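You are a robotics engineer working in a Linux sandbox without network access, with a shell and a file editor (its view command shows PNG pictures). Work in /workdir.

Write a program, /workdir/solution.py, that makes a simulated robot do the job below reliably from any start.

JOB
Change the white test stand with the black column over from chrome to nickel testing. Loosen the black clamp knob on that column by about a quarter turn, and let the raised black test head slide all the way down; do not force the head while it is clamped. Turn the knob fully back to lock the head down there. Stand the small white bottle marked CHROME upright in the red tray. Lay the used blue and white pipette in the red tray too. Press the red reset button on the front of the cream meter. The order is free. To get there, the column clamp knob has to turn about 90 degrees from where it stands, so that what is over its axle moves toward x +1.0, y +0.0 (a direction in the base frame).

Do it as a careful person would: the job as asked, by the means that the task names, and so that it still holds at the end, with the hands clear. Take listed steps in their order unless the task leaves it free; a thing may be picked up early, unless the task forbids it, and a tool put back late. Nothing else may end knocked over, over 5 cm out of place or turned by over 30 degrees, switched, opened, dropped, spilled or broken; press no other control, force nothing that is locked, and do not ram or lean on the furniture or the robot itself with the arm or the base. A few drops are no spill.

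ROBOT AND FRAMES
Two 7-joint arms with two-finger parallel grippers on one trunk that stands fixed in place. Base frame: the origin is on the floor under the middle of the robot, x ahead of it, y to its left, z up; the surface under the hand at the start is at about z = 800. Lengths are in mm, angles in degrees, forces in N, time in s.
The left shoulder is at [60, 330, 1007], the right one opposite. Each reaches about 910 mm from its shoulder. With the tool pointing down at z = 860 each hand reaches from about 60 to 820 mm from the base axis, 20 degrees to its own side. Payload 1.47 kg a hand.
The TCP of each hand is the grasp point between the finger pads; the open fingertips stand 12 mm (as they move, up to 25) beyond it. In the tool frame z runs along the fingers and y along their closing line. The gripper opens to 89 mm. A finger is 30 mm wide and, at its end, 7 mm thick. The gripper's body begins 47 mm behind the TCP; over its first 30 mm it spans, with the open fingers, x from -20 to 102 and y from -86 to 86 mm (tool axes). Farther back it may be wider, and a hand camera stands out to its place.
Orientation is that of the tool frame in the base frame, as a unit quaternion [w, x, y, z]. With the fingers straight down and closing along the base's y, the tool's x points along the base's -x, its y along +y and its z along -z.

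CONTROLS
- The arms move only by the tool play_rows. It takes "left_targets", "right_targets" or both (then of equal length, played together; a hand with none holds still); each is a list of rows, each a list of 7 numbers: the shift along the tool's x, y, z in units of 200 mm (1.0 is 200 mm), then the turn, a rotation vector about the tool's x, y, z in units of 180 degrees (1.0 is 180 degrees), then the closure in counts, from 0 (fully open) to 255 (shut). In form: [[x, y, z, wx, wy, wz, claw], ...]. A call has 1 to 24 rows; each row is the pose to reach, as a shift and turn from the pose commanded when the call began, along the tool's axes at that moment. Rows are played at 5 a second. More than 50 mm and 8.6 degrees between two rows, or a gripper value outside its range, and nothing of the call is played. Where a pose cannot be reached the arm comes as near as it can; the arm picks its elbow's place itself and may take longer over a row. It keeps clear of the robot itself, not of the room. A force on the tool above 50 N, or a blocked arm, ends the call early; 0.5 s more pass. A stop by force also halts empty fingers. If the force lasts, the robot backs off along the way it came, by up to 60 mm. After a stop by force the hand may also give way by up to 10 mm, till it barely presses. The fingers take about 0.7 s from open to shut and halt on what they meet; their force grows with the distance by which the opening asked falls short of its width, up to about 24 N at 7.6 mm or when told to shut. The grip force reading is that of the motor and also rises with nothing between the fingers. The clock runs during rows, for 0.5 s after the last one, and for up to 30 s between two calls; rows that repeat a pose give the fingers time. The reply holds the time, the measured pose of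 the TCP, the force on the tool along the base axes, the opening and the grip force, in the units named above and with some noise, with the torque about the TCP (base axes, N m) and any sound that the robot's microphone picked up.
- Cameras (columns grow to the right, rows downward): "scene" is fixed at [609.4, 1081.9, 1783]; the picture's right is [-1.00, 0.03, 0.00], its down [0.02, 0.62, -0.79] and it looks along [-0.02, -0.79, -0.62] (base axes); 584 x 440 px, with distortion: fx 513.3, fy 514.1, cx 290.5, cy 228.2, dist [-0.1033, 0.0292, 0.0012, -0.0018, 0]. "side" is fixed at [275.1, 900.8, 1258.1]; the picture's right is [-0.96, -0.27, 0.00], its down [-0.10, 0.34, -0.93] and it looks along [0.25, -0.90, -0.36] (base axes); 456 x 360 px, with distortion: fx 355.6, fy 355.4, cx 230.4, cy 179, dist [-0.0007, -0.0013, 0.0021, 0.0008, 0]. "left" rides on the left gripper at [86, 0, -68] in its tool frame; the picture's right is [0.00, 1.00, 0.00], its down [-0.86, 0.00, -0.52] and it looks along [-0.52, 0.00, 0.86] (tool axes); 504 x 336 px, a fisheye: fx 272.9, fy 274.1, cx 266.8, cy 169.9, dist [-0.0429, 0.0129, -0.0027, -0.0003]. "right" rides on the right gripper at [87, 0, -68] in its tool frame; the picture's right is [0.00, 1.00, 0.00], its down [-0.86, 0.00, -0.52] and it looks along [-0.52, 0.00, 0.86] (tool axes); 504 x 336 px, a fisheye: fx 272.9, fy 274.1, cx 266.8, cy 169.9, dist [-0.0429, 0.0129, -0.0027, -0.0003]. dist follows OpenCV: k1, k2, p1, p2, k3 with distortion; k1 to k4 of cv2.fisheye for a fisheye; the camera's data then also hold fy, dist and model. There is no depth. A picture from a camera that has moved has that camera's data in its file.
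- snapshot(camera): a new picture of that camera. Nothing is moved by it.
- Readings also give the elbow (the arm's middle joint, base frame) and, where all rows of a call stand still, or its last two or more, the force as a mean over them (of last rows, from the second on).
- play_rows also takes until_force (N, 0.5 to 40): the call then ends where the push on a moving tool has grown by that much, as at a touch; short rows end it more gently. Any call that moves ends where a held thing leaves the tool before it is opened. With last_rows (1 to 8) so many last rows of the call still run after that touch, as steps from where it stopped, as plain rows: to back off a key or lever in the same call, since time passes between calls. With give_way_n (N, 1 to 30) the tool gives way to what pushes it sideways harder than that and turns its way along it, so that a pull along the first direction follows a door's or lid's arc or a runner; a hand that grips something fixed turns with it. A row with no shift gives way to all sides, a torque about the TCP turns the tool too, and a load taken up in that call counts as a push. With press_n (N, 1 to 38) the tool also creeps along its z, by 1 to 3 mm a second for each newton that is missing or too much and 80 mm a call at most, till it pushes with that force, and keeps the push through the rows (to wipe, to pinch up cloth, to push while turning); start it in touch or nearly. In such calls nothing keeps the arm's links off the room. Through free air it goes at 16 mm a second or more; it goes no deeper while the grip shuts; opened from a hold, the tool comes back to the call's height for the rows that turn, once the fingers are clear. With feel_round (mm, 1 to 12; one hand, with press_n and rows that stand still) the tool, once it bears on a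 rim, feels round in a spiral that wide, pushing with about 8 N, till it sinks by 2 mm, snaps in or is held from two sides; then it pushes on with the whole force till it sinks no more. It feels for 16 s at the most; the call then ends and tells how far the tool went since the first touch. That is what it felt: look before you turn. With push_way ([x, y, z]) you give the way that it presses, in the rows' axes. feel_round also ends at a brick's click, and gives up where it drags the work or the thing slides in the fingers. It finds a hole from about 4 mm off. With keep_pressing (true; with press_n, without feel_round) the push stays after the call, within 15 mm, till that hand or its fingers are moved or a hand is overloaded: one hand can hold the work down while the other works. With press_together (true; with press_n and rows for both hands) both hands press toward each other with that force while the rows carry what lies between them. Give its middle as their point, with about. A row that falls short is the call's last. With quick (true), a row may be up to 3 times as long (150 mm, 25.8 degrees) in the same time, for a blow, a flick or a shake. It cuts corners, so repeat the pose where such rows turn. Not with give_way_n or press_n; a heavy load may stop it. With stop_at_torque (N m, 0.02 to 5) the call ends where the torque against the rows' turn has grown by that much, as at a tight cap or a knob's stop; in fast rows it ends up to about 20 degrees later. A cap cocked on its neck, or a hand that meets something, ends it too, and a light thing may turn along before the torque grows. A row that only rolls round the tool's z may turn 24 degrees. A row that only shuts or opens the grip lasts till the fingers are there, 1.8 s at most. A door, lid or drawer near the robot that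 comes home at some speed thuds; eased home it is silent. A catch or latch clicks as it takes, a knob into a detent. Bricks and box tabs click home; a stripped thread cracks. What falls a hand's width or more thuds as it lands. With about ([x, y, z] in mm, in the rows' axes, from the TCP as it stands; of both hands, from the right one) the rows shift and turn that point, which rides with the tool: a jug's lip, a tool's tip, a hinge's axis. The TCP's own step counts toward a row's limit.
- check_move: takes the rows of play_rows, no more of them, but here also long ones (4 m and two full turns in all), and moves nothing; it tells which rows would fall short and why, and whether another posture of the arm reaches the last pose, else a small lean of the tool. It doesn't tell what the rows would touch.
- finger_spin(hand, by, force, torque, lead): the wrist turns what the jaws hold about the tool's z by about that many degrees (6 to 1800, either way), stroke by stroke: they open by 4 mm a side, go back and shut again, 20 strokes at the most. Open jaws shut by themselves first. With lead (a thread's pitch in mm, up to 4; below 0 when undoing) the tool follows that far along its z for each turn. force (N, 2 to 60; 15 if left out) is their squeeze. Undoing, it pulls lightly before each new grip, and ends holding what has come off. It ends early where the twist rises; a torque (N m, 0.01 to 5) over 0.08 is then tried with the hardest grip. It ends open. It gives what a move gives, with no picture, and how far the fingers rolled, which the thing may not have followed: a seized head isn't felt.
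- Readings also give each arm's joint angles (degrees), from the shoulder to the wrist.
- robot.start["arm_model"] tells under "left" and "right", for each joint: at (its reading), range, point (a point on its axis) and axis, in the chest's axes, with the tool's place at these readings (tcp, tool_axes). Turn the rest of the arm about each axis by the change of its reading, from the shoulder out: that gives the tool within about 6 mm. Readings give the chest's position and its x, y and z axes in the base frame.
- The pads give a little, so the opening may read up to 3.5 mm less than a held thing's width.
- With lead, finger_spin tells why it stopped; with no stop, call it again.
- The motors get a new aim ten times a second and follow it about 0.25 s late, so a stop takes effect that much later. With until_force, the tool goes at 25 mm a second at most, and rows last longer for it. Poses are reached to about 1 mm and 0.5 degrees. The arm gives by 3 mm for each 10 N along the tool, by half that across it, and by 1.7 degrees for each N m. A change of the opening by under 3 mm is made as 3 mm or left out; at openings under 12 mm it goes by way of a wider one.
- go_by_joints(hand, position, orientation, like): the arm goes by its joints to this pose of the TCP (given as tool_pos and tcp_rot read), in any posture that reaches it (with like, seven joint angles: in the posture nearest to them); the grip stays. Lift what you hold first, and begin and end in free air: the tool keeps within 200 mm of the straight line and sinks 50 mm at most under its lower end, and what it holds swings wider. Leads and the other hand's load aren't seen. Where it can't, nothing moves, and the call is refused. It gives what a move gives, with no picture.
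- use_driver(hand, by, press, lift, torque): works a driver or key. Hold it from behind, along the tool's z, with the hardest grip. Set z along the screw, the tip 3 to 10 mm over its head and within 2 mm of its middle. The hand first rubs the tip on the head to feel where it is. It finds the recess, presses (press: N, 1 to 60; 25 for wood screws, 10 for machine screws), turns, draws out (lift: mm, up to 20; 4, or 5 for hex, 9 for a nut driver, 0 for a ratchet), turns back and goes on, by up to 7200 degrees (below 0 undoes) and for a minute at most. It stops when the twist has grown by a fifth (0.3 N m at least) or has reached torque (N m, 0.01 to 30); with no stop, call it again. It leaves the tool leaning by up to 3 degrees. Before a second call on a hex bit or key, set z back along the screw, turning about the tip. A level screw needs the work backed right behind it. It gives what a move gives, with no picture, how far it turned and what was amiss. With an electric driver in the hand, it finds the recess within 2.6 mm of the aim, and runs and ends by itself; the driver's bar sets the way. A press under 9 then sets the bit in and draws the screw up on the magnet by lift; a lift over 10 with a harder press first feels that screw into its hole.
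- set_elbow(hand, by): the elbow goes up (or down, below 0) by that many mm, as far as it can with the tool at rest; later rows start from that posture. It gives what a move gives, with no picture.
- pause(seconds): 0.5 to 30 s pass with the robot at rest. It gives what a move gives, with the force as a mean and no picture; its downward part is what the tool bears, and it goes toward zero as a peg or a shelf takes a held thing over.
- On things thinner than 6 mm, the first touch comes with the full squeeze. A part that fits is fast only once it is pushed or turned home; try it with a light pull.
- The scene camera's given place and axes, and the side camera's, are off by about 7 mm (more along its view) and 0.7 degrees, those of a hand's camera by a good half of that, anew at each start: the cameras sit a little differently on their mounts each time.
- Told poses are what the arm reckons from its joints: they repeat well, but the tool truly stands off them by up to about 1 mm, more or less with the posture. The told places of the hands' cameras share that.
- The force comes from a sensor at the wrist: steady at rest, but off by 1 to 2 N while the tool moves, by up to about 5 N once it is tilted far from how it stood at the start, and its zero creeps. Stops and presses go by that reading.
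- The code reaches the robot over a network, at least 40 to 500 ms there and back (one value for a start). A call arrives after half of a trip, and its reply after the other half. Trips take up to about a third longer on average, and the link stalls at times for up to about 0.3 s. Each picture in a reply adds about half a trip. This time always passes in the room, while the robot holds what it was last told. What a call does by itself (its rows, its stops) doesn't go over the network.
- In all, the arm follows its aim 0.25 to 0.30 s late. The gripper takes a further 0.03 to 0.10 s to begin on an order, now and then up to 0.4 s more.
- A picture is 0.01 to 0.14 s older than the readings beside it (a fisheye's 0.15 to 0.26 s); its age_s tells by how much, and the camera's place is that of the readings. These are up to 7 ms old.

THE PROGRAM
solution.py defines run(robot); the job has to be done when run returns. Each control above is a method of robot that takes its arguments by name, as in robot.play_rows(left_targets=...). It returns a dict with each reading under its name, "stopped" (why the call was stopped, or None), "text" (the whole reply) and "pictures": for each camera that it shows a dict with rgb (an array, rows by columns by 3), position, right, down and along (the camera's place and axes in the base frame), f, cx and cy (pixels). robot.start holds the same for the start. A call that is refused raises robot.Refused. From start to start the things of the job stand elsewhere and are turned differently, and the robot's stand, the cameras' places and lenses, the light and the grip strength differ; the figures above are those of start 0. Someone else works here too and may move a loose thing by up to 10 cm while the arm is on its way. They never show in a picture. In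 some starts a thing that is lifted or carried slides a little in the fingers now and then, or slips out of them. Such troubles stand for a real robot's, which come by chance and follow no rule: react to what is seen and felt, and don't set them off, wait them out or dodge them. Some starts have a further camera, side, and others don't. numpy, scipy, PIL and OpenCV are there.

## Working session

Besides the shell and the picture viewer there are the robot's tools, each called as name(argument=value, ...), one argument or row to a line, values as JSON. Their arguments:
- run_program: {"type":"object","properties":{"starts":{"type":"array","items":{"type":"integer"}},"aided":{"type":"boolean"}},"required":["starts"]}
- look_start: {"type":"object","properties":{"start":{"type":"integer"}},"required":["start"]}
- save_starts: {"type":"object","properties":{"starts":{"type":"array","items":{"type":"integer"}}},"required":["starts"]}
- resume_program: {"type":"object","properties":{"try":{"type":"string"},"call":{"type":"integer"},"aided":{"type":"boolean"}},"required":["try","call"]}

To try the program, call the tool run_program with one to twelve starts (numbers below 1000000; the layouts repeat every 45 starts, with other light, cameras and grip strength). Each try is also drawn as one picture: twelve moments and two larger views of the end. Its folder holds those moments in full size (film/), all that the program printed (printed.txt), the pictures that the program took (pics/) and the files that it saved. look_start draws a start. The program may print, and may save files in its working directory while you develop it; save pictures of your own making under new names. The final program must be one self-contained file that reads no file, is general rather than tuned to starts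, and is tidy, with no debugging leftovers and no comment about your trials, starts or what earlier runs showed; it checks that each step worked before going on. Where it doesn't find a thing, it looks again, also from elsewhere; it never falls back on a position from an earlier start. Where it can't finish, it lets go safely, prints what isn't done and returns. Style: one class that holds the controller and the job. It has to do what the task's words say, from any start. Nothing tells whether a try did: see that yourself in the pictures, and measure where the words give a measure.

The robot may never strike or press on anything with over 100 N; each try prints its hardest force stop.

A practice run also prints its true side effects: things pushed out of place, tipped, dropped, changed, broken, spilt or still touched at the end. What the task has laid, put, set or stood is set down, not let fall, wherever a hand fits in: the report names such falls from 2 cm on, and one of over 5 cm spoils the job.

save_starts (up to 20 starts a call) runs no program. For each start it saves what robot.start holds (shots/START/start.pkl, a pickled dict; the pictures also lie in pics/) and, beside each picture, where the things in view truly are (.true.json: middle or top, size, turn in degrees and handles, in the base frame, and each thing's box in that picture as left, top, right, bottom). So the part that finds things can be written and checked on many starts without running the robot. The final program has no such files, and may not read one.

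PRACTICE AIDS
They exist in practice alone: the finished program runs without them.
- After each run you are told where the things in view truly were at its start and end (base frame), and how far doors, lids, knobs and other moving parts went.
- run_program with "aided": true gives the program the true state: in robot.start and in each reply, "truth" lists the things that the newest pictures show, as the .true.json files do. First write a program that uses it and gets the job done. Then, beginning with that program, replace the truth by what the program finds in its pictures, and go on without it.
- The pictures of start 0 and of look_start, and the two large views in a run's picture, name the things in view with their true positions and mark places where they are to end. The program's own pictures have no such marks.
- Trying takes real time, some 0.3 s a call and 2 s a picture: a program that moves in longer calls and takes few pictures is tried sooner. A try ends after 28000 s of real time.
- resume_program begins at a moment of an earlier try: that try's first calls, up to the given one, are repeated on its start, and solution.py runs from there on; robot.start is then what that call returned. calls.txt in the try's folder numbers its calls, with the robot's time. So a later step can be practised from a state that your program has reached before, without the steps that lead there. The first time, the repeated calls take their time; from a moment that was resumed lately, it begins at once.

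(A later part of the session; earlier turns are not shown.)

```bash
cd /workdir && ls && wc -l src/*.py && cat src/a_geom.py src/b_calib.py
```

```text
armview.py
ba.py
ba2.py
dv.py
e1.py
e2.py
e3.py
e4.py
env.py
fake.py
fing.py
kn.py
lib.py
mont.py
mounts.pkl
mounts2.pkl
pics
plan.py
runs
shots
solution.py
src
start0
t1.py
t10.py
t2.py
t3.py
t4.py
t5.py
t6.py
t7.py
t8.py
t9.py
tab.py
tab2.py
v
zoom.py
  180 src/a_geom.py
  115 src/b_calib.py
  178 src/c_vision.py
   58 src/c_xlabel.py
  136 src/d_motion.py
   76 src/x_collect.py
  743 total
"""Changes the test stand over from chrome to nickel testing.

Everything is found with the two hand cameras, by fitting the known shapes of
the things to the pictures.  Lengths are in mm and angles in degrees; a pose is
a pair (position, rotation matrix) in the base frame.
"""
from types import SimpleNamespace

import cv2
import numpy as np
from scipy.ndimage import map_coordinates
from scipy.optimize import least_squares
from scipy.spatial.transform import Rotation

HANDS = ("left", "right")
SIDE = {"left": 1.0, "right": -1.0}
X, Y, Z = np.eye(3)
DOWN = np.diag([-1.0, 1.0, -1.0])
BENCH = 800.0
OPEN = 89.0
CAMERA_PLACE = np.array([86.0, 0.0, -68.9])
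CAMERA_AXES = np.array([[0.0, -0.856, -0.517], [1.0, 0.0, 0.0], [0.0, -0.517, 0.856]])
UPRIGHT_POSTURE = [20, -10, 0, 90, 0, 100, -60]


# ---------------------------------------------------------------- geometry

def length(v):
    return np.linalg.norm(v, axis=-1)


def unit(v):
    v = np.asarray(v, float)
    return v / length(v)[..., None]


def turn(axis, degrees):
    """Rotation matrix about a unit axis."""
    return cv2.Rodrigues(np.radians(degrees) * np.asarray(axis, float))[0]


def turn_of(rotation):
    """Rotation vector of a matrix, in degrees."""
    return np.degrees(Rotation.from_matrix(rotation).as_rotvec())


def heading(degrees):
    """Level unit vectors at these azimuths."""
    a = np.radians(degrees)
    return np.stack([np.cos(a), np.sin(a), 0 * a], -1)


def azimuth(v):
    return np.degrees(np.arctan2(v[..., 1], v[..., 0]))


def at_height(point, z):
    return np.array([point[0], point[1], z], float)


def facing(yaw, pitch=0.0):
    """Tool axes: fingers down, then swung forward by pitch, then turned by yaw.

    The camera is behind the fingers, seen along the yaw direction; a pitch
    above zero brings it under them and a pitch below zero over them."""
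    return turn(Z, yaw) @ turn(Y, -pitch) @ DOWN


def shifted(pose, by):
    return pose[0] + by, pose[1]


def between(start, end, step, swing, long_way=False):
    """Evenly spaced poses after start, up to end."""
    spin = turn_of(start[1].T @ end[1])
    if long_way:
        spin = spin - 360 * unit(spin)
    count = int(max(1, np.ceil(length(end[0] - start[0]) / step), np.ceil(length(spin) / swing)))
    return [(start[0] + (end[0] - start[0]) * f, start[1] @ turn(spin, f))
            for f in np.arange(1, count + 1) / count]


def grid(*axes):
    return np.stack(np.meshgrid(*axes, indexing="ij"), -1).reshape(-1, len(axes))


def block(low, high, origin=(0, 0, 0), yaw=0.0, rounding=0.0):
    """An upright obstacle: middle, half sizes, yaw and a radius added in plan."""
    low, high = np.array(low, float), np.array(high, float)
    return np.r_[origin + turn(Z, yaw) @ (low + high) / 2, (high - low) / 2, yaw, rounding]


def gaps(balls, blocks):
    """Distances between balls (x, y, z, radius) and obstacles."""
    d = balls[:, None, :3] - blocks[:, :3]
    c, s = heading(blocks[:, 6]).T[:2]
    out = np.abs([c * d[..., 0] + s * d[..., 1], c * d[..., 1] - s * d[..., 0], d[..., 2]])
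    out -= blocks[:, 3:6].T[:, None]
    level = np.hypot(*np.maximum(out[:2], 0)) + np.minimum(out[:2].max(0), 0) - blocks[:, 7]
    outside = np.hypot(np.maximum(level, 0), np.maximum(out[2], 0))
    return outside + np.minimum(np.maximum(level, out[2]), 0) - balls[:, 3:]


# ---------------------------------------------------------------- arm model

def arm_model(start, hand):
    model = start["arm_model"][hand]
    origin, axes = np.array(start["chest position"]), np.array(start["chest axes"])
    return SimpleNamespace(
        at=np.array(model["at"]), limits=np.array(model["range"]).T + [[8], [-8]],
        points=origin + np.array(model["point"]) @ axes, axes=unit(np.array(model["axis"]) @ axes),
        tcp=origin + np.array(model["tcp"]) @ axes, tool=(np.array(model["tool_axes"]) @ axes).T)


def forward(arm, joints):
    """Tool pose, and a point on each joint's axis with that axis."""
    rotation, shift = np.eye(3), np.zeros(3)
    points, axes = np.empty((7, 3)), np.empty((7, 3))
    for i, change in enumerate(joints - arm.at):
        points[i], axes[i] = rotation @ arm.points[i] + shift, rotation @ arm.axes[i]
        step = turn(axes[i], change)
        rotation, shift = step @ rotation, step @ (shift - points[i]) + points[i]
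    return (rotation @ arm.tcp + shift, rotation @ arm.tool), points, axes


def inverse(arm, pose, joints, rounds=8):
    """Joint angles near the given ones that reach the pose, or None."""
    for _ in range(rounds):
        (place, rotation), points, axes = forward(arm, joints)
        miss = np.r_[pose[0] - place, 200 * cv2.Rodrigues(pose[1] @ rotation.T)[0].ravel()]
        if length(miss) < 1:
            return joints if joints[3] > 27 else None
        jacobian = np.r_[np.cross(axes, place - points).T, 200 * axes.T]
        step = np.degrees(jacobian.T @ np.linalg.solve(jacobian @ jacobian.T + 100 * np.eye(6), miss))
        joints = np.clip(joints + step * min(1, 12 / np.abs(step).max()), *arm.limits)
    return None


def arm_balls(arm, joints, opening, load=()):
    """Balls (x, y, z, radius) that cover the hand, its load and the forearm."""
    (place, rotation), points, axes = forward(arm, joints)
    half = opening / 2
    hand = np.array(
        [(x, side * y, z, radius) for side in (-1, 1) for x, y, z, radius in (
            (8, half + 4, 13, 8), (-8, half + 4, 13, 8), (0, half + 8, -12, 16), (0, half + 22, -48, 21),
            (0, 30, -72, 28), (0, 22, -110, 38), (-42, 8, -102, 27))]
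        + [(0, 0, -150, 40), (0, 0, -195, 42), (0, 0, -247, 45), (88, 0, -70, 24), (60, 0, -100, 14)]
        + list(load), float)
    hand[:, :3] = place + hand[:, :3] @ rotation.T
    wrist, elbow = points[5], points[3]
    back = axes[4] * np.sign(axes[4] @ (elbow - wrist))
    forearm = [(*(wrist + along * back + aside * axes[5]), radius) for along, aside, radius in (
        (0, 0, 46), (0, 58, 44), (60, 60, 42), (120, 45, 42), (180, 5, 46), (260, 0, 50), (340, 0, 55))]
    return np.vstack([hand, forearm, [(*elbow, 75)]])


# ---------------------------------------------------------------- cameras

def project(view, points):
    """Pixels (column, row) of points in a fisheye view."""
    local = (points - view.place) @ view.axes
    aside = np.hypot(local[..., 0], local[..., 1]) + 1e-9
    angle = np.minimum(np.arctan2(aside, local[..., 2]), 1.5)
    radius = angle * np.polyval(view.bend, angle * angle)
    return view.centre + view.focal * local[..., :2] * (radius / aside)[..., None]


def sight_lines(view, pixels):
    flat = (pixels - view.centre) / view.focal
    angle = radius = length(flat) + 1e-9
    for _ in range(8):
        angle = radius / np.polyval(view.bend, angle * angle)
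    local = np.concatenate([flat * (np.sin(angle) / radius)[..., None], np.cos(angle)[..., None]], -1)
    return local @ view.axes.T


def sample(image, pixels):
    """Image values at pixels; not a number outside the picture."""
    return map_coordinates(image, [pixels[..., 1], pixels[..., 0]], order=1, cval=np.nan)

def edge_offsets(image, pixels, normals):
    """How far along each normal the image rises most steeply, within 4 pixels, and by how much it rises."""
    steps = np.arange(-4, 4.1, 0.25)
    profile = sample(image, pixels[:, None] + steps[:, None] * normals[:, None])
    rise = np.nan_to_num(np.diff(profile))
    peak = np.maximum(rise - 0.4 * rise.max(1, keepdims=True), 0) + 1e-9
    return peak @ (steps[1:] - 0.125) / peak.sum(1), np.sum(rise * (peak > 1e-9), 1)


def aiming(camera, direction, roll=0.0):
    """Tool pose that has the camera at this place, looking this way."""
    direction = unit(direction)
    slope = np.degrees(np.arccos(-direction[2]))
    rotation = turn(direction, roll) @ facing(azimuth(direction), slope - 31.1)
    return camera - rotation @ CAMERA_PLACE, rotation


def mounted(view, mount, tool=None):
    """The view with its camera set on the tool.

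    A mount is the camera's shift and turn (three numbers each) from where it is meant to sit."""
    place, rotation = tool or view.tool
    return SimpleNamespace(**{
        **vars(view), "place": place + rotation @ (CAMERA_PLACE + mount[:3]),
        "axes": rotation @ CAMERA_AXES @ turn(mount[3:6], 1)})


def behind_hand(view):
    """Mask of the pixels that show the hand itself or lie outside the lens."""
    rows, columns = view.rgb.shape[:2]
    radius = length((grid(np.arange(rows), np.arange(columns))[:, ::-1] - view.centre) / view.focal)
    mask = (radius > 1.04).reshape(rows, columns).astype(np.uint8)
    mask[-12:] = 1
    half, tip = view.opening / 2, min(25, 14 + 0.3 * (OPEN - view.opening))
    for side in (-1, 1):
        for part in (box((-17, half - 2, -40), (17, half + 11, tip)),
                     box((-20, half - 14, -60), (20, half + 36, tip - 38))):
            corners = project(view, view.tool[0] + (part * (1, side, 1)) @ view.tool[1].T)
            cv2.fillConvexPoly(mask, cv2.convexHull(corners.astype(np.int32)), 1)
    return mask


def finger_check(views):
    """A first mount from the open fingers' outline, and a function that tells how far a mount misses it."""
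    half = 44.45
    strokes = (((-9, half, 10.17), (8, half, 10.17), Z, 8),
               ((-14.13, half, -12), (-14.13, half, 4), -X, 8),
               ((15, half + 2.3, 10.45), (15, half + 4.3, 10.45), Z, 3),
               ((15, half + 7.79, -3), (15, half + 7.79, 7), Y, 6),
               ((15, half + 8.7, -23), (15, half + 8.7, -9), Y, 7))
    points, along, outward = np.array(
        [np.array([point, unit(np.subtract(end, start)), out]) * (1, side, 1) for side in (-1, 1)
         for start, end, out, count in strokes for point in np.linspace(start, end, count)]).swapaxes(0, 1)
    grey = np.mean([view.rgb.mean(2) for view in views], 0)

    def seen(mount, spots):
        return project(mounted(views[0], mount, (np.zeros(3), np.eye(3))), spots)

    mount = np.zeros(7)
    normal = unit(seen(mount, points + along) - seen(mount, points))[:, ::-1] * (1, -1)
    normal *= np.sign(np.sum(normal * (seen(mount, points + outward) - seen(mount, points)), 1))[:, None]
    shifts = grid(*[np.arange(-14, 14.5)] * 3)
    pixels = seen(mount, points - shifts[:, None])
    smooth = np.log(cv2.GaussianBlur(grey, (0, 0), 1.2) + 10)
    contrast = np.minimum(sample(smooth, pixels + 2 * normal) - sample(smooth, pixels - 2 * normal), 0.6)
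    mount[:3] = shifts[np.nansum(contrast, 1).argmax()]
    for _ in range(3):
        offsets, strength = edge_offsets(grey, seen(mount, points), normal)
        edges, clear = seen(mount, points) + normal * offsets[:, None], strength > 15

        def misses(trial):
            """The seventh number of a trial is how much the fingers' edges bloom, in pixels."""
            apart = np.sum((seen(trial, points) - edges) * normal, 1) + trial[6]
            return np.r_[apart[clear], trial * (0.03, 0.03, 0.03, 0.6, 0.6, 0.6, 0.3)]

        mount = least_squares(misses, mount, loss="soft_l1", f_scale=0.3).x
    return mount, misses


def calibrate(views):
    """Both cameras' mounts, from their fingers and from the spots that the views share."""
    firsts, checks = zip(*[finger_check([view for view in views if view.hand == hand]) for hand in HANDS])

    def cameras(x):
        return [mounted(view, x.reshape(2, -1)[HANDS.index(view.hand)]) for view in views]

    x, spots, pairs = np.concatenate(firsts), [], []
    sift = cv2.SIFT_create(contrastThreshold=0.012)
    for view in cameras(x):
        grey, free = (cv2.resize(image, None, fx=2, fy=2) for image in (
            view.rgb.mean(2).astype(np.uint8), 1 - cv2.dilate(behind_hand(view), np.ones((9, 9)))))
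        keys, looks = sift.detectAndCompute(grey, free)
        spots.append((cv2.KeyPoint_convert(keys) / 2 - 0.375, looks))
    for i, j in grid(range(len(views)), range(len(views))):
        if i < j and length(views[i].tool[0] - views[j].tool[0]) > 60:
            found = cv2.BFMatcher().knnMatch(spots[i][1], spots[j][1], k=2)
            pairs += [(i, j, *spots[i][0][a.queryIdx], *spots[j][0][a.trainIdx])
                      for a, b in found if a.distance < 0.75 * b.distance]
    pairs = np.array(pairs).reshape(-1, 6)
    owners, pixels = pairs[:, :2].astype(int), pairs[:, 2:].reshape(-1, 2, 2)

    def passes(x):
        """How far the two sight lines to each spot pass each other, in pixels."""
        lines, places = np.empty((2, len(pairs), 2, 3))
        for i, view in enumerate(cameras(x)):
            lines[owners == i], places[owners == i] = sight_lines(view, pixels[owners == i]), view.place
        planes = np.cross(unit(places[:, 1:] - places[:, :1]), lines)
        return view.focal[0] * np.sum(planes[:, 0] * lines[:, 1], 1) / np.hypot(*length(planes).T)

    for limit in (8, 3, 1.5):
        good = np.abs(passes(x)) < limit
        x = least_squares(lambda x: np.r_[0.5 * passes(x)[good], checks[0](x[:7]), checks[1](x[7:])],
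                          x, loss="soft_l1", f_scale=0.3).x
    return dict(zip(HANDS, x.reshape(2, -1)))
```

```bash
cd /workdir && cat src/c_vision.py src/c_xlabel.py
```

```text
# ---------------------------------------------------------------- shapes

def box(low, high):
    return grid(*zip(low, high)).astype(float)


def lathe(axis, *stations, origin=(0, 0, 0)):
    """Points on the rings of a round part; stations are (distance along the axis, radius)."""
    ring = np.roll(heading(np.arange(0, 360, 10.0)), np.argmax(axis) + 1, 1)
    return np.vstack([np.add(origin, distance * axis) + radius * ring for distance, radius in stations])


def probes(*groups):
    """Weighted points (x, y, z, weight) from groups of (total weight, xs, ys, zs)."""
    return np.vstack([np.c_[grid(*axes), np.full(len(grid(*axes)), weight / len(grid(*axes)))]
                      for weight, *axes in groups])


# A thing's site is (x, y, z, yaw).  Its parts are convex sets of points round
# the site; its probes tell where its tone is expected and where it is not.
BOTTLE = SimpleNamespace(
    tone="white", yaws=[0],
    parts=[lathe(Z, (0, 20), (3, 22), (56, 22), (62, 21), (70, 17), (79, 10)), lathe(Z, (79, 12), (97, 12))],
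    probes=probes((0.5, [-8, 8], [-8, 8], [20, 50]), (-0.25, [-36, 36], [-12, 12], [20, 50]),
                  (-0.25, [-12, 12], [-36, 36], [20, 50]), (0.5, [0], [0], [90]), (-0.5, [-20, 20], [-20, 20], [90])))
PIPETTE = SimpleNamespace(
    tone="blue", yaws=np.arange(0, 180, 10),
    parts=[lathe(X, (-43, 7), (-39, 10), (40, 10), origin=(0, 0, 11))],
    probes=probes((1, [-36, -24, 24, 36], [-4, 4], [12]), (-0.5, [-30, 0, 30], [-24, 24], [12]),
                  (-0.5, [-72, 72], [0], [12])))
TRAY = SimpleNamespace(
    tone="red", yaws=np.arange(0, 180, 6),
    parts=[np.vstack([box((-134, -99, 58), (134, 99, 58)), box((-130, -95, 1), (130, 95, 1))])],
    probes=probes((1, [-120, -60, 0, 60, 120], [-84, 0, 84], [30]), (-0.5, [-152, 152], [-80, 0, 80], [30]),
                  (-0.5, [-110, 0, 110], [-116, 116], [30])))
PLATE = SimpleNamespace(tone="white", parts=[box((-235, -140, 26), (20, 94, 36))])
PANEL = SimpleNamespace(
    tone="teal", yaws=np.arange(-20, 21, 4),
    parts=[np.array([(0.13 * (z - 59), y, z) for y in (-42, 218) for z in (43.5, 93)])],
    probes=probes((1, [0], np.arange(-40, 220, 16), [50, 68, 86]), (-0.4, [0], [-58, 234], [50, 68, 86]),
                  (-0.6, [-40, 40], [0, 90, 180], [68])))
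BUTTON = SimpleNamespace(tone="red", parts=[lathe(X, (0, 3.7), (4, 3.7))])
HEAD = SimpleNamespace(
    tone="dark", yaws=[-12, 0, 12],
    parts=[lathe(Y, (-4.5, 10), (2.5, 10)), box((-19.5, -50, -22), (18.5, -14, 18.5)),
           lathe(Z, (-75, 6.5), (85, 6.5), origin=(0, -31, 0)), box((-120, -56, -8), (0, -53, 9)),
           lathe(Y, (-115, 31), (-66, 31), origin=(-125.5, 0, 21))],
    probes=probes((1, [0], [-31], [-120, -60, 0, 60]), (-0.5, [0], [-55, -7], [-120, -60, 60]),
                  (1, [-140, -110], [-104, -76], [0]), (-1, [-125], [-140, -28], [0]), (-0.5, [0], [20], [0])))


# ---------------------------------------------------------------- finding things

def colour_logs(rgb):
    """Log of red over green, of blue over green and of green."""
    red, green, blue = cv2.split(np.log(cv2.GaussianBlur(rgb, (0, 0), 0.7) + 6))
    return red - green, blue - green, green


def bench_colour(views):
    """The bench top's colour as one camera sees it."""
    spots = grid(np.arange(350, 520, 8), np.arange(-500, 500, 8), [BENCH])
    logs = np.hstack([[sample(log, project(view, spots)) for log in colour_logs(view.rgb)] for view in views])
    return np.median(logs[:, np.abs(logs[0]) < 0.4], 1)


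def tones(view, bench):
    """Pictures of how white, red, blue, teal and dark each pixel is; blank behind the hand."""
    warm, cool, light = (log - usual for log, usual in zip(colour_logs(view.rgb), bench))
    pale = (warm < 0.25) & (np.abs(cool) < 0.15) & (light > -1.2)
    maps = {"white": np.where(pale, np.clip(warm / 0.08, -0.3, 1.5), 0),
            "red": np.clip((warm + np.minimum(cool + 0.25, 0) - 0.15) / 0.65, 0, 1),
            "blue": np.clip((cool - 0.05) / 0.25, 0, 1) * (warm < 0.05),
            "teal": np.clip((-warm - 0.1) / 0.3, 0, 1),
            "dark": -light}
    hidden = behind_hand(view)
    return {name: np.where(hidden, np.nan, tone).astype(np.float32) for name, tone in maps.items()}


def on_site(points, site):
    return site[:3] + points @ turn(Z, site[3]).T


def likely_sites(views, thing, count, z=BENCH):
    """The sites on the bench where the thing's probes meet its tone best."""
    cell = 4.0
    xs, ys = np.arange(60, 1060, cell), np.arange(-760, 800, cell)
    layers = {}
    for height in set(thing.probes[:, 2]):
        seen = np.array([sample(view.tones[thing.tone], project(view, grid(xs, ys, [z + height]))) for view in views])
        votes = np.isfinite(seen).sum(0)
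        layers[height] = (np.nansum(seen, 0) / np.maximum(votes, min(len(views), 2))).reshape(len(xs), len(ys))
    scores = np.array([sum(weight * np.roll(layers[height], np.rint(-(turn(Z, yaw) @ (x, y, 0))[:2] / cell).astype(int), (0, 1))
                           for x, y, height, weight in thing.probes) for yaw in thing.yaws])
    scores[:, (xs < 230) | (xs > 930)] = scores[:, :, (ys < -640) | (ys > 660)] = -9
    sites = []
    for _ in range(count):
        k, i, j = np.unravel_index(scores.argmax(), scores.shape)
        sites.append(np.array([xs[i], ys[j], z, thing.yaws[k]]))
        scores[:, np.hypot(xs[:, None] - xs[i], ys - ys[j]) < 36] = -9
    return sites


def outline(view, parts):
    """Points on the outline of the parts as the view sees it, and its outward normals in the picture."""
    along = unit(np.vstack(parts).mean(0) - view.place)
    right = unit(np.cross(view.axes[:, 1], along))
    basis = np.column_stack([right, np.cross(along, right)])

    def flat(points):
        depth = np.maximum((points - view.place) @ along, 1)
        return (1000 * (points - view.place) @ basis / depth[:, None]).astype(np.float32)

    loops = [part[cv2.convexHull(flat(part), returnPoints=False)[:, 0]] for part in parts]
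    spacing = sum(length(np.diff(loop, axis=0)).sum() for loop in loops) / 120
    points, ahead = [], []
    for loop in loops:
        closed = np.vstack([loop, loop[:1]])
        run = np.r_[0, np.cumsum(length(np.diff(closed, axis=0)))]
        marks = np.arange(spacing / 2, run[-1], spacing)
        here, next_to = (np.column_stack([np.interp(marks + d, run, c) for c in closed.T]) for d in (0, 0.2))
        free = [all(other is loop or cv2.pointPolygonTest(flat(other), spot.tolist(), True) < -2 for other in loops)
                for spot in flat(here)]
        points.append(here[free])
        ahead.append(next_to[free])
    points, ahead = np.vstack(points), np.vstack(ahead)
    return points, unit(project(view, ahead) - project(view, points) + 1e-9)[:, ::-1] * (1, -1)


def fit(views, thing, site, reach):
    """The site at which the thing's outline lies on the edges of its tone, and how well, from 0 to 1.

    The reach tells how far to search in x, y, z and yaw; where it is 0 the site is kept."""
    site, reach = np.array(site, float), np.array(reach, float)
    free = np.eye(4)[reach > 0]

    def outlines():
        for view in views:
            points, normals = outline(view, [on_site(part, site) for part in thing.parts])
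            shown = np.isfinite(sample(view.tones[thing.tone], project(view, points)))
            scale = view.focal[0] / length(points[shown] - view.place)
            yield view, view.tones[thing.tone], points[shown] - site[:3], normals[shown], scale

    def pixels_of(view, points, changes):
        (x, y, z), (cos, sin, _) = points.T, heading(changes[:, 3]).T[..., None]
        turned = np.stack([cos * x - sin * y, sin * x + cos * y, z + 0 * cos], -1)
        return project(view, turned + (site + changes)[:, None, :3])

    def agreement(changes, slack):
        total, weight = np.zeros(len(changes)), 10.0
        for view, tone, points, normals, scale in outlines():
            pixels, gap = pixels_of(view, points, changes), normals * np.maximum(1.5, slack * scale)[:, None]
            contrast = np.clip(sample(tone, pixels - gap) - sample(tone, pixels + gap), -0.5, 1)
            total, weight = total + np.nan_to_num(contrast) @ scale, weight + scale.sum()
        return total / weight

    span = reach
    while span[:3].max() > 5:
        changes = grid(*[np.linspace(-r, r, 7) if r else [0] for r in span])
        site = site + changes[agreement(changes, span[:3].max() / 2.5).argmax()]
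        span = span / 2
    for _ in range(4):
        slopes, misses, weights = [], [], []
        for view, tone, points, normals, scale in outlines():
            pixels, *nudged = pixels_of(view, points, np.vstack([np.zeros(4), free]))
            offsets, strength = edge_offsets(-tone, pixels, normals)
            slopes.append(np.sum((nudged - pixels) * normals, -1).T)
            misses.append(offsets)
            weights.append(np.clip(strength, 0, 1))
        slopes, misses, weights = np.vstack(slopes), np.concatenate(misses), np.concatenate(weights)
        step = np.zeros(len(free))
        for _ in range(6):
            trust = slopes.T * weights / (1 + (slopes @ step - misses) ** 2)
            step = np.linalg.solve(trust @ slopes + 0.05 * np.eye(len(free)), trust @ misses)
        site = site + np.clip(step, -4, 4) @ free
    return site, agreement(np.zeros((1, 4)), 0)[0]


# ---------------------------------------------------------------- reading a bottle's label

DOTS = 4.0
ROUND = np.arange(-276, 276) / DOTS
UP = np.arange(52 * DOTS, 16 * DOTS, -1) / DOTS
LETTER_WIDTHS = dict(zip("ABCEFGHIKLMNORSTUY12o. ", (
    72, 67, 72, 67, 61, 78, 78, 39, 78, 67, 94, 72, 78, 72, 56, 67, 72, 72, 50, 50, 50, 25, 25)))
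COMMON_LINES = (("ELECTROLYTE SOLUTION", 59, 44.7, 3.1), ("IONBURY REAGENTS", 57, 30.2, 3.7),
                ("IRRITANT", 28.6, 23.5, 3.9))
METAL_LINES = {"chrome": ("No. 1 FOR CHROME", 42.6, 38.7, 3.0), "nickel": ("No. 2 FOR NICKEL", 42.6, 38.7, 3.2)}


def ink(image):
    """Keeps the detail that has the size of the letters' strokes."""
    image = image.astype(np.float32)
    return cv2.GaussianBlur(image, (0, 0), 0.3 * DOTS) - cv2.GaussianBlur(image, (0, 0), 1.5 * DOTS)


def lettering(*lines):
    """The unrolled label with these lines (text, width, height on the bottle, height of the letters)."""
    sheet = np.zeros((len(UP), len(ROUND)), np.float32)
    for text, width, z, size in lines:
        marks = np.cumsum([0] + [LETTER_WIDTHS[letter] for letter in text])
        marks = np.rint((width * (marks / marks[-1] - 0.5) - ROUND[0]) * DOTS).astype(int)
        top, rows = round((UP[0] - z - size / 2) * DOTS), round(size * DOTS)
        for letter, left, right in zip(text, marks, marks[1:]):
            if letter.isupper():
                glyph = cv2.putText(np.zeros((90, 90), np.uint8), letter, (10, 70), cv2.FONT_HERSHEY_TRIPLEX, 2, 255, 4)
                x, y, w, h = cv2.boundingRect(glyph)
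                sheet[top:top + rows, left:right - 1] = cv2.resize(
                    glyph[y:y + h, x:x + w], (right - 1 - left, rows), interpolation=cv2.INTER_AREA)
    return sheet


def read_label(view, site):
    """Which metal the bottle's label names, if that can be read, and the azimuth of that word, if the label shows."""
    toward = azimuth(view.place - site[:3])
    around = ROUND[np.abs(ROUND) < 19]
    skin = site[:3] + 22 * heading(toward + np.degrees(around / 22)) + UP[:, None, None] * Z
    seen = ink(-np.nan_to_num(sample(np.log(view.rgb.mean(2) + 6), project(view, skin))))
    seen = np.clip(seen, *np.percentile(seen, (2, 98))).astype(np.float32)
    common = np.pad(ink(lettering(*COMMON_LINES)), ((12, 12), (0, 0)))
    match = cv2.matchTemplate(common, seen, cv2.TM_CCORR)
    match /= length(seen.ravel()) * np.sqrt(cv2.matchTemplate(common ** 2, np.ones_like(seen), cv2.TM_CCORR) + 2e6)
    row, column = np.unravel_index(match.argmax(), match.shape)
    middle = ROUND[column + len(around) // 2]
    rows = np.flatnonzero(np.abs(UP - 38.7) < 2.8)
    columns = np.flatnonzero((ROUND > -1) & (ROUND < 22) & (np.abs(ROUND - middle) < 17))
    scores = {}
    if len(columns) > 14 * DOTS:
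        for metal, line in METAL_LINES.items():
            word = ink(lettering(line))[np.ix_(rows, columns)]
            near = seen[max(0, rows[0] + 12 - row - 3):rows[-1] + 12 - row + 4,
                        columns[0] - column - 4:columns[-1] - column + 5]
            scores[metal] = cv2.matchTemplate(near, word, cv2.TM_CCOEFF_NORMED).max()
    return match.max(), toward + np.degrees((10.5 - middle) / 22), scores
```

```bash
cd /workdir && cat src/d_motion.py src/x_collect.py
```

```text
class Changeover:
    """The controller and the job."""

    def __init__(self, robot):
        self.robot = robot
        self.state = robot.start
        self.arms = {hand: arm_model(robot.start, hand) for hand in HANDS}
        self.closure = {hand: 0 for hand in HANDS}
        self.mounts = {hand: (CAMERA_PLACE, CAMERA_AXES) for hand in HANDS}
        self.obstacles = {
            "bench": block((200, -1500, 700), (1200, 1500, BENCH)),
            "trunk": block((-120, -450, 0), (160, 450, 745)),
            "mast": block((-40, -20, 745), (0, 20, 1800), rounding=35),
            "unseen things": block((230, -1500, BENCH), (1200, 1500, 1000)),
            "unseen right end": block((250, -1500, BENCH), (1200, -520, 1800)),
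            **{hand + " shoulder": block((0, 0, -270), (0, 0, 70), arm.points[1], rounding=75)
               for hand, arm in self.arms.items()}}

    # ------------------------------------------------------------ readings

    def pose(self, hand):
        w, *xyz = self.state[hand + "_tcp_rot"]
        return np.array(self.state[hand + "_tool_pos"]), Rotation.from_quat([*xyz, w]).as_matrix()

    def joints(self, hand):
        return np.array(self.state[hand + "_joint angles"])

    def force(self, hand):
        return np.array(self.state[hand + "_force"])

    def opening(self, hand):
        return self.state[hand + "_gripper_width"]

    def placed(self, view):
        """The view with its camera's place and axes in the base frame."""
        (place, rotation), (offset, axes) = view.tool, self.mounts[view.hand]
        view.place, view.axes = place + rotation @ offset, rotation @ axes
        return view

    def look(self, hand):
        picture = self.robot.snapshot(camera=hand)["pictures"][hand]
        return self.placed(SimpleNamespace(
            hand=hand, tool=self.pose(hand), opening=self.opening(hand), rgb=picture["rgb"].astype(np.float32),
            focal=np.array([picture["f"], picture["fy"]]), centre=np.array([picture["cx"], picture["cy"]]),
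            bend=np.r_[picture["dist"][::-1], 1]))

    # ------------------------------------------------------------ moving

    def play(self, hand, poses, rest=2, **options):
        """Plays the poses in one call, then rests; tells whether it ran to its end."""
        place, rotation = self.pose(hand)
        rows = [np.r_[rotation.T @ (p - place) / 200, turn_of(rotation.T @ r) / 180].tolist()
                + [self.closure[hand]] for p, r in poses]
        self.state = self.robot.play_rows(**{hand + "_targets": rows + rows[-1:] * rest}, **options)
        return not self.state["stopped"]

    def follow(self, hand, poses, **options):
        for first in range(0, len(poses), 22):
            last = first + 22 >= len(poses)
            if not self.play(hand, poses[first:first + 22], rest=2 * last, **options):
                raise RuntimeError(f"the {hand} hand was {self.state['stopped']}")
            place, rotation = self.pose(hand)
            goal = poses[:first + 22][-1]
            if length(place - goal[0]) > 8 or length(turn_of(rotation.T @ goal[1])) > 3:
                raise RuntimeError(f"the {hand} hand fell short of its pose")

    def move(self, hand, pose, step=30, swing=7.5, **options):
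        self.follow(hand, between(self.pose(hand), pose, step, swing), **options)

    def grip(self, hand, opening, **options):
        self.closure[hand] = int(np.clip(round(255 * (1 - opening / OPEN)), 0, 255))
        self.state = self.robot.play_rows(**{hand + "_targets": [[0] * 6 + [self.closure[hand]]] * 3}, **options)

    def plan(self, hand, targets, after=None, opening=OPEN, load=(), ignore=(), enough=0.0):
        """Works out straight moves through the targets, from the present pose or a plan's end.

        Gives the poses, the last joint angles and the least room to any obstacle,
        or None where a pose is out of reach or the room is less than enough."""
        arm, other = self.arms[hand], HANDS[hand == "left"]
        blocks = [shape for name, shape in self.obstacles.items() if not name.startswith(tuple(ignore))]
        blocks += [block((0, 0, -r), (0, 0, r), ball, rounding=r + 15)
                   for *ball, r in arm_balls(self.arms[other], self.joints(other), OPEN)]
        blocks = np.array(blocks)

        def leg(pose, joints, target, long_way):
            poses, room = between(pose, target, 30, 7.5, long_way), np.inf
            for pose in poses:
                joints = inverse(arm, pose, joints)
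                if joints is None:
                    return None
                room = min(room, gaps(arm_balls(arm, joints, opening, load), blocks).min())
                if room < enough:
                    return None
            return SimpleNamespace(poses=poses, joints=joints, room=room)

        whole = SimpleNamespace(poses=[], joints=after.joints if after else self.joints(hand), room=np.inf)
        pose = after.poses[-1] if after else self.pose(hand)
        for target in targets:
            part = leg(pose, whole.joints, target, False)
            spin = turn_of(target[1] @ pose[1].T)
            if not part and abs(spin[2]) > max(30, 0.8 * length(spin)):
                part = leg(pose, whole.joints, target, True)
            if not part:
                return None
            whole = SimpleNamespace(poses=whole.poses + part.poses, joints=part.joints,
                                    room=min(whole.room, part.room))
            pose = target
        return whole

    def route(self, hand, target, after=None, enough=10.0, **options):
        """A plan for a free way to the target, over or round whatever stands between."""
        start = after.poses[-1] if after else self.pose(hand)
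        middle = np.array([350, (start[0][1] + target[0][1]) / 2, 1080])
        for via in ([], [(middle, target[1])], [(middle, facing(90 * SIDE[hand]))], [(middle, facing(180))]):
            for z in (1000, 1080, 940):
                over = [(at_height(place, max(z, place[2])), rotation) for place, rotation in (start, target)]
                way = self.plan(hand, [over[0], *via, over[1], target], after, enough=enough, **options)
                if way:
                    return way
        return None

    def travel(self, hand, target, **options):
        way = self.route(hand, target, **options)
        if not way:
            raise RuntimeError(f"the {hand} hand has no free way to {target[0].round()}")
        self.follow(hand, way.poses)

    def park(self, hand):
        self.travel(hand, (np.array([170, 400 * SIDE[hand], 1150]), facing(90 * SIDE[hand])))

    def draw_in(self, hand):
        """Brings a hand before its shoulder without winding the wrist."""
        place, rotation = self.pose(hand)
        target, shoulder = np.array([270, 250 * SIDE[hand], 1180]), self.arms[hand].points[1]
        self.move(hand, (target, turn(Z, azimuth(target - shoulder) - azimuth(place - shoulder)) @ rotation))

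import pickle, json
np.set_printoptions(precision=1, suppress=True, linewidth=160)
class Dev(Changeover):
    log = []
    tag = ''
    T = {}
    def look(self, hand):
        real = self.robot.snapshot
        outer = self
        class R:
            def snapshot(s, camera):
                r = real(camera=camera); t = r.get('truth')
                if t is not None:
                    t = t['things'] if isinstance(t, dict) else t
                    outer.seen = {x['name']: x for x in t}; outer.T.update(outer.seen)
                return r
        keep, self.robot = self.robot, R()
        self.seen = {}
        v = Changeover.look(self, hand); self.robot = keep
        d = dict(vars(v)); d['rgb'] = v.rgb.astype(np.uint8); d['tag'] = self.tag; d['truth'] = dict(self.T); d['seen'] = list(self.seen); d['joints'] = self.joints(hand)
        self.log.append(d)
        return v
    def save(self): pickle.dump(self.log, open('views.pkl', 'wb'))
def run(robot):
    c = Dev(robot)
    try:
        c.tag = 'survey'
        c.look('left'); c.look('right'); c.draw_in('left'); c.draw_in('right'); c.park('right')
        over = lambda x, y, z=1200: (np.array([x, y, z]) - facing(180, -31) @ CAMERA_PLACE, facing(180, -31))
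        for pose in ((np.array([330., 150, 1180]), facing(10)), over(480, 150), over(480, 420)):
            c.travel('left', pose); c.look('left')
        c.park('left')
        for pose in ((np.array([330., -350, 1180]), facing(-25)), (np.array([330., -50, 1180]), facing(0)), over(480, -60), over(480, -340)):
            c.travel('right', pose); c.look('right')
        K = np.array(c.T['column clamp knob']['centre']); d = K - [851, -174, 1007]
        B = {'plate':((612,-320,800),(875,-80,838)),'spanner':((660,-350,800),(715,-90,865)),'meter':((610,-62,800),(880,224,904)),
           'head':((665,-290,945),(875,-165,1095)),'beak':((510,-475,800),(570,-355,867)),'machine':((355,-870,800),(900,-640,1560))}
        del c.obstacles['unseen things'], c.obstacles['unseen right end']
        for k, (a, b) in B.items(): c.obstacles[k] = block(a, b, d)
        bottles = [np.array(c.T[n + ' electrolyte bottle']['centre']) for n in ('nickel', 'chrome')]
        for i, b in enumerate(bottles): c.obstacles['bottle%d' % i] = block((0, 0, -47), (0, 0, 50), b, rounding=22)
        c.travel('right', (np.array([380, -200, 1080.]), facing(-90)))
        def visit(tag, poses):
            c.tag = tag
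            for pose in poses:
                way = c.route('right', pose, enough=8)
                if way:
                    home = c.pose('right'); c.follow('right', way.poses); c.look('right'); c.follow('right', way.poses[-2::-1] + [home]); return True
            print('no way', tag)
        for i, b in enumerate(bottles):
            visit('top%d' % i, [(at_height(b, 985), facing(y)) for y in (-90, -120, -60, -150)])
        for i, b in enumerate(bottles):
            az = c.T[('nickel', 'chrome')[i] + ' electrolyte bottle']['yaw'] - 90 + 25
            for el, dist in ((20, 140), (35, 140), (50, 160)):
                u = np.cos(np.radians(el)) * heading(az) + np.sin(np.radians(el)) * Z
                visit('label%d' % i, [aiming(at_height(b, 836) + dist * u, -u, roll) for roll in (0, 20, -20, 40, -40)])
        p = c.T['pipette']
        visit('pip', [(at_height(p['centre'], 950), facing(p['yaw'] + y)) for y in (0, 180)])
        b = np.array([619, -7, 860.5]) + d; R = facing(0, 32)
        for back, up in ((70, 60), (45, 20)):
            visit('button', [(b - back * X + up * Z - turn(Z, y) @ R @ [-14, 0, 21.5], turn(Z, y) @ R) for y in (0, -15)])
        c.travel('right', (np.array([400, -200, 1120.]), facing(-90)))
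        def kframe(th, lam=10):
            th, lam = np.radians([th, lam]); u = np.array([np.cos(th), 0, -np.sin(th)])
            z = np.cos(lam) * u - np.sin(lam) * Y; x = np.sin(lam) * u + np.cos(lam) * Y
            return np.column_stack([x, np.cross(z, x), z])
        kp = lambda th, back: (K + Y - kframe(th) @ [-7, 0, 11 + back], kframe(th))
        p, R = kp(35, 150); q = Rotation.from_matrix(R).as_quat()
        c.state = robot.go_by_joints(hand='right', position=(p + 60 * Z).tolist(), orientation=q[[3, 0, 1, 2]].tolist(), like=[20, 20, 0, 100, -60, 25, -25])
        print(c.joints('right'))
        c.tag = 'knob'
        for th, back in ((35, 150), (40, 60), (0, 60), (0, 25)):
            c.move('right', kp(th, back), step=20); c.look('right')
        c.move('right', kp(20, 100))
    finally:
        c.save()
```

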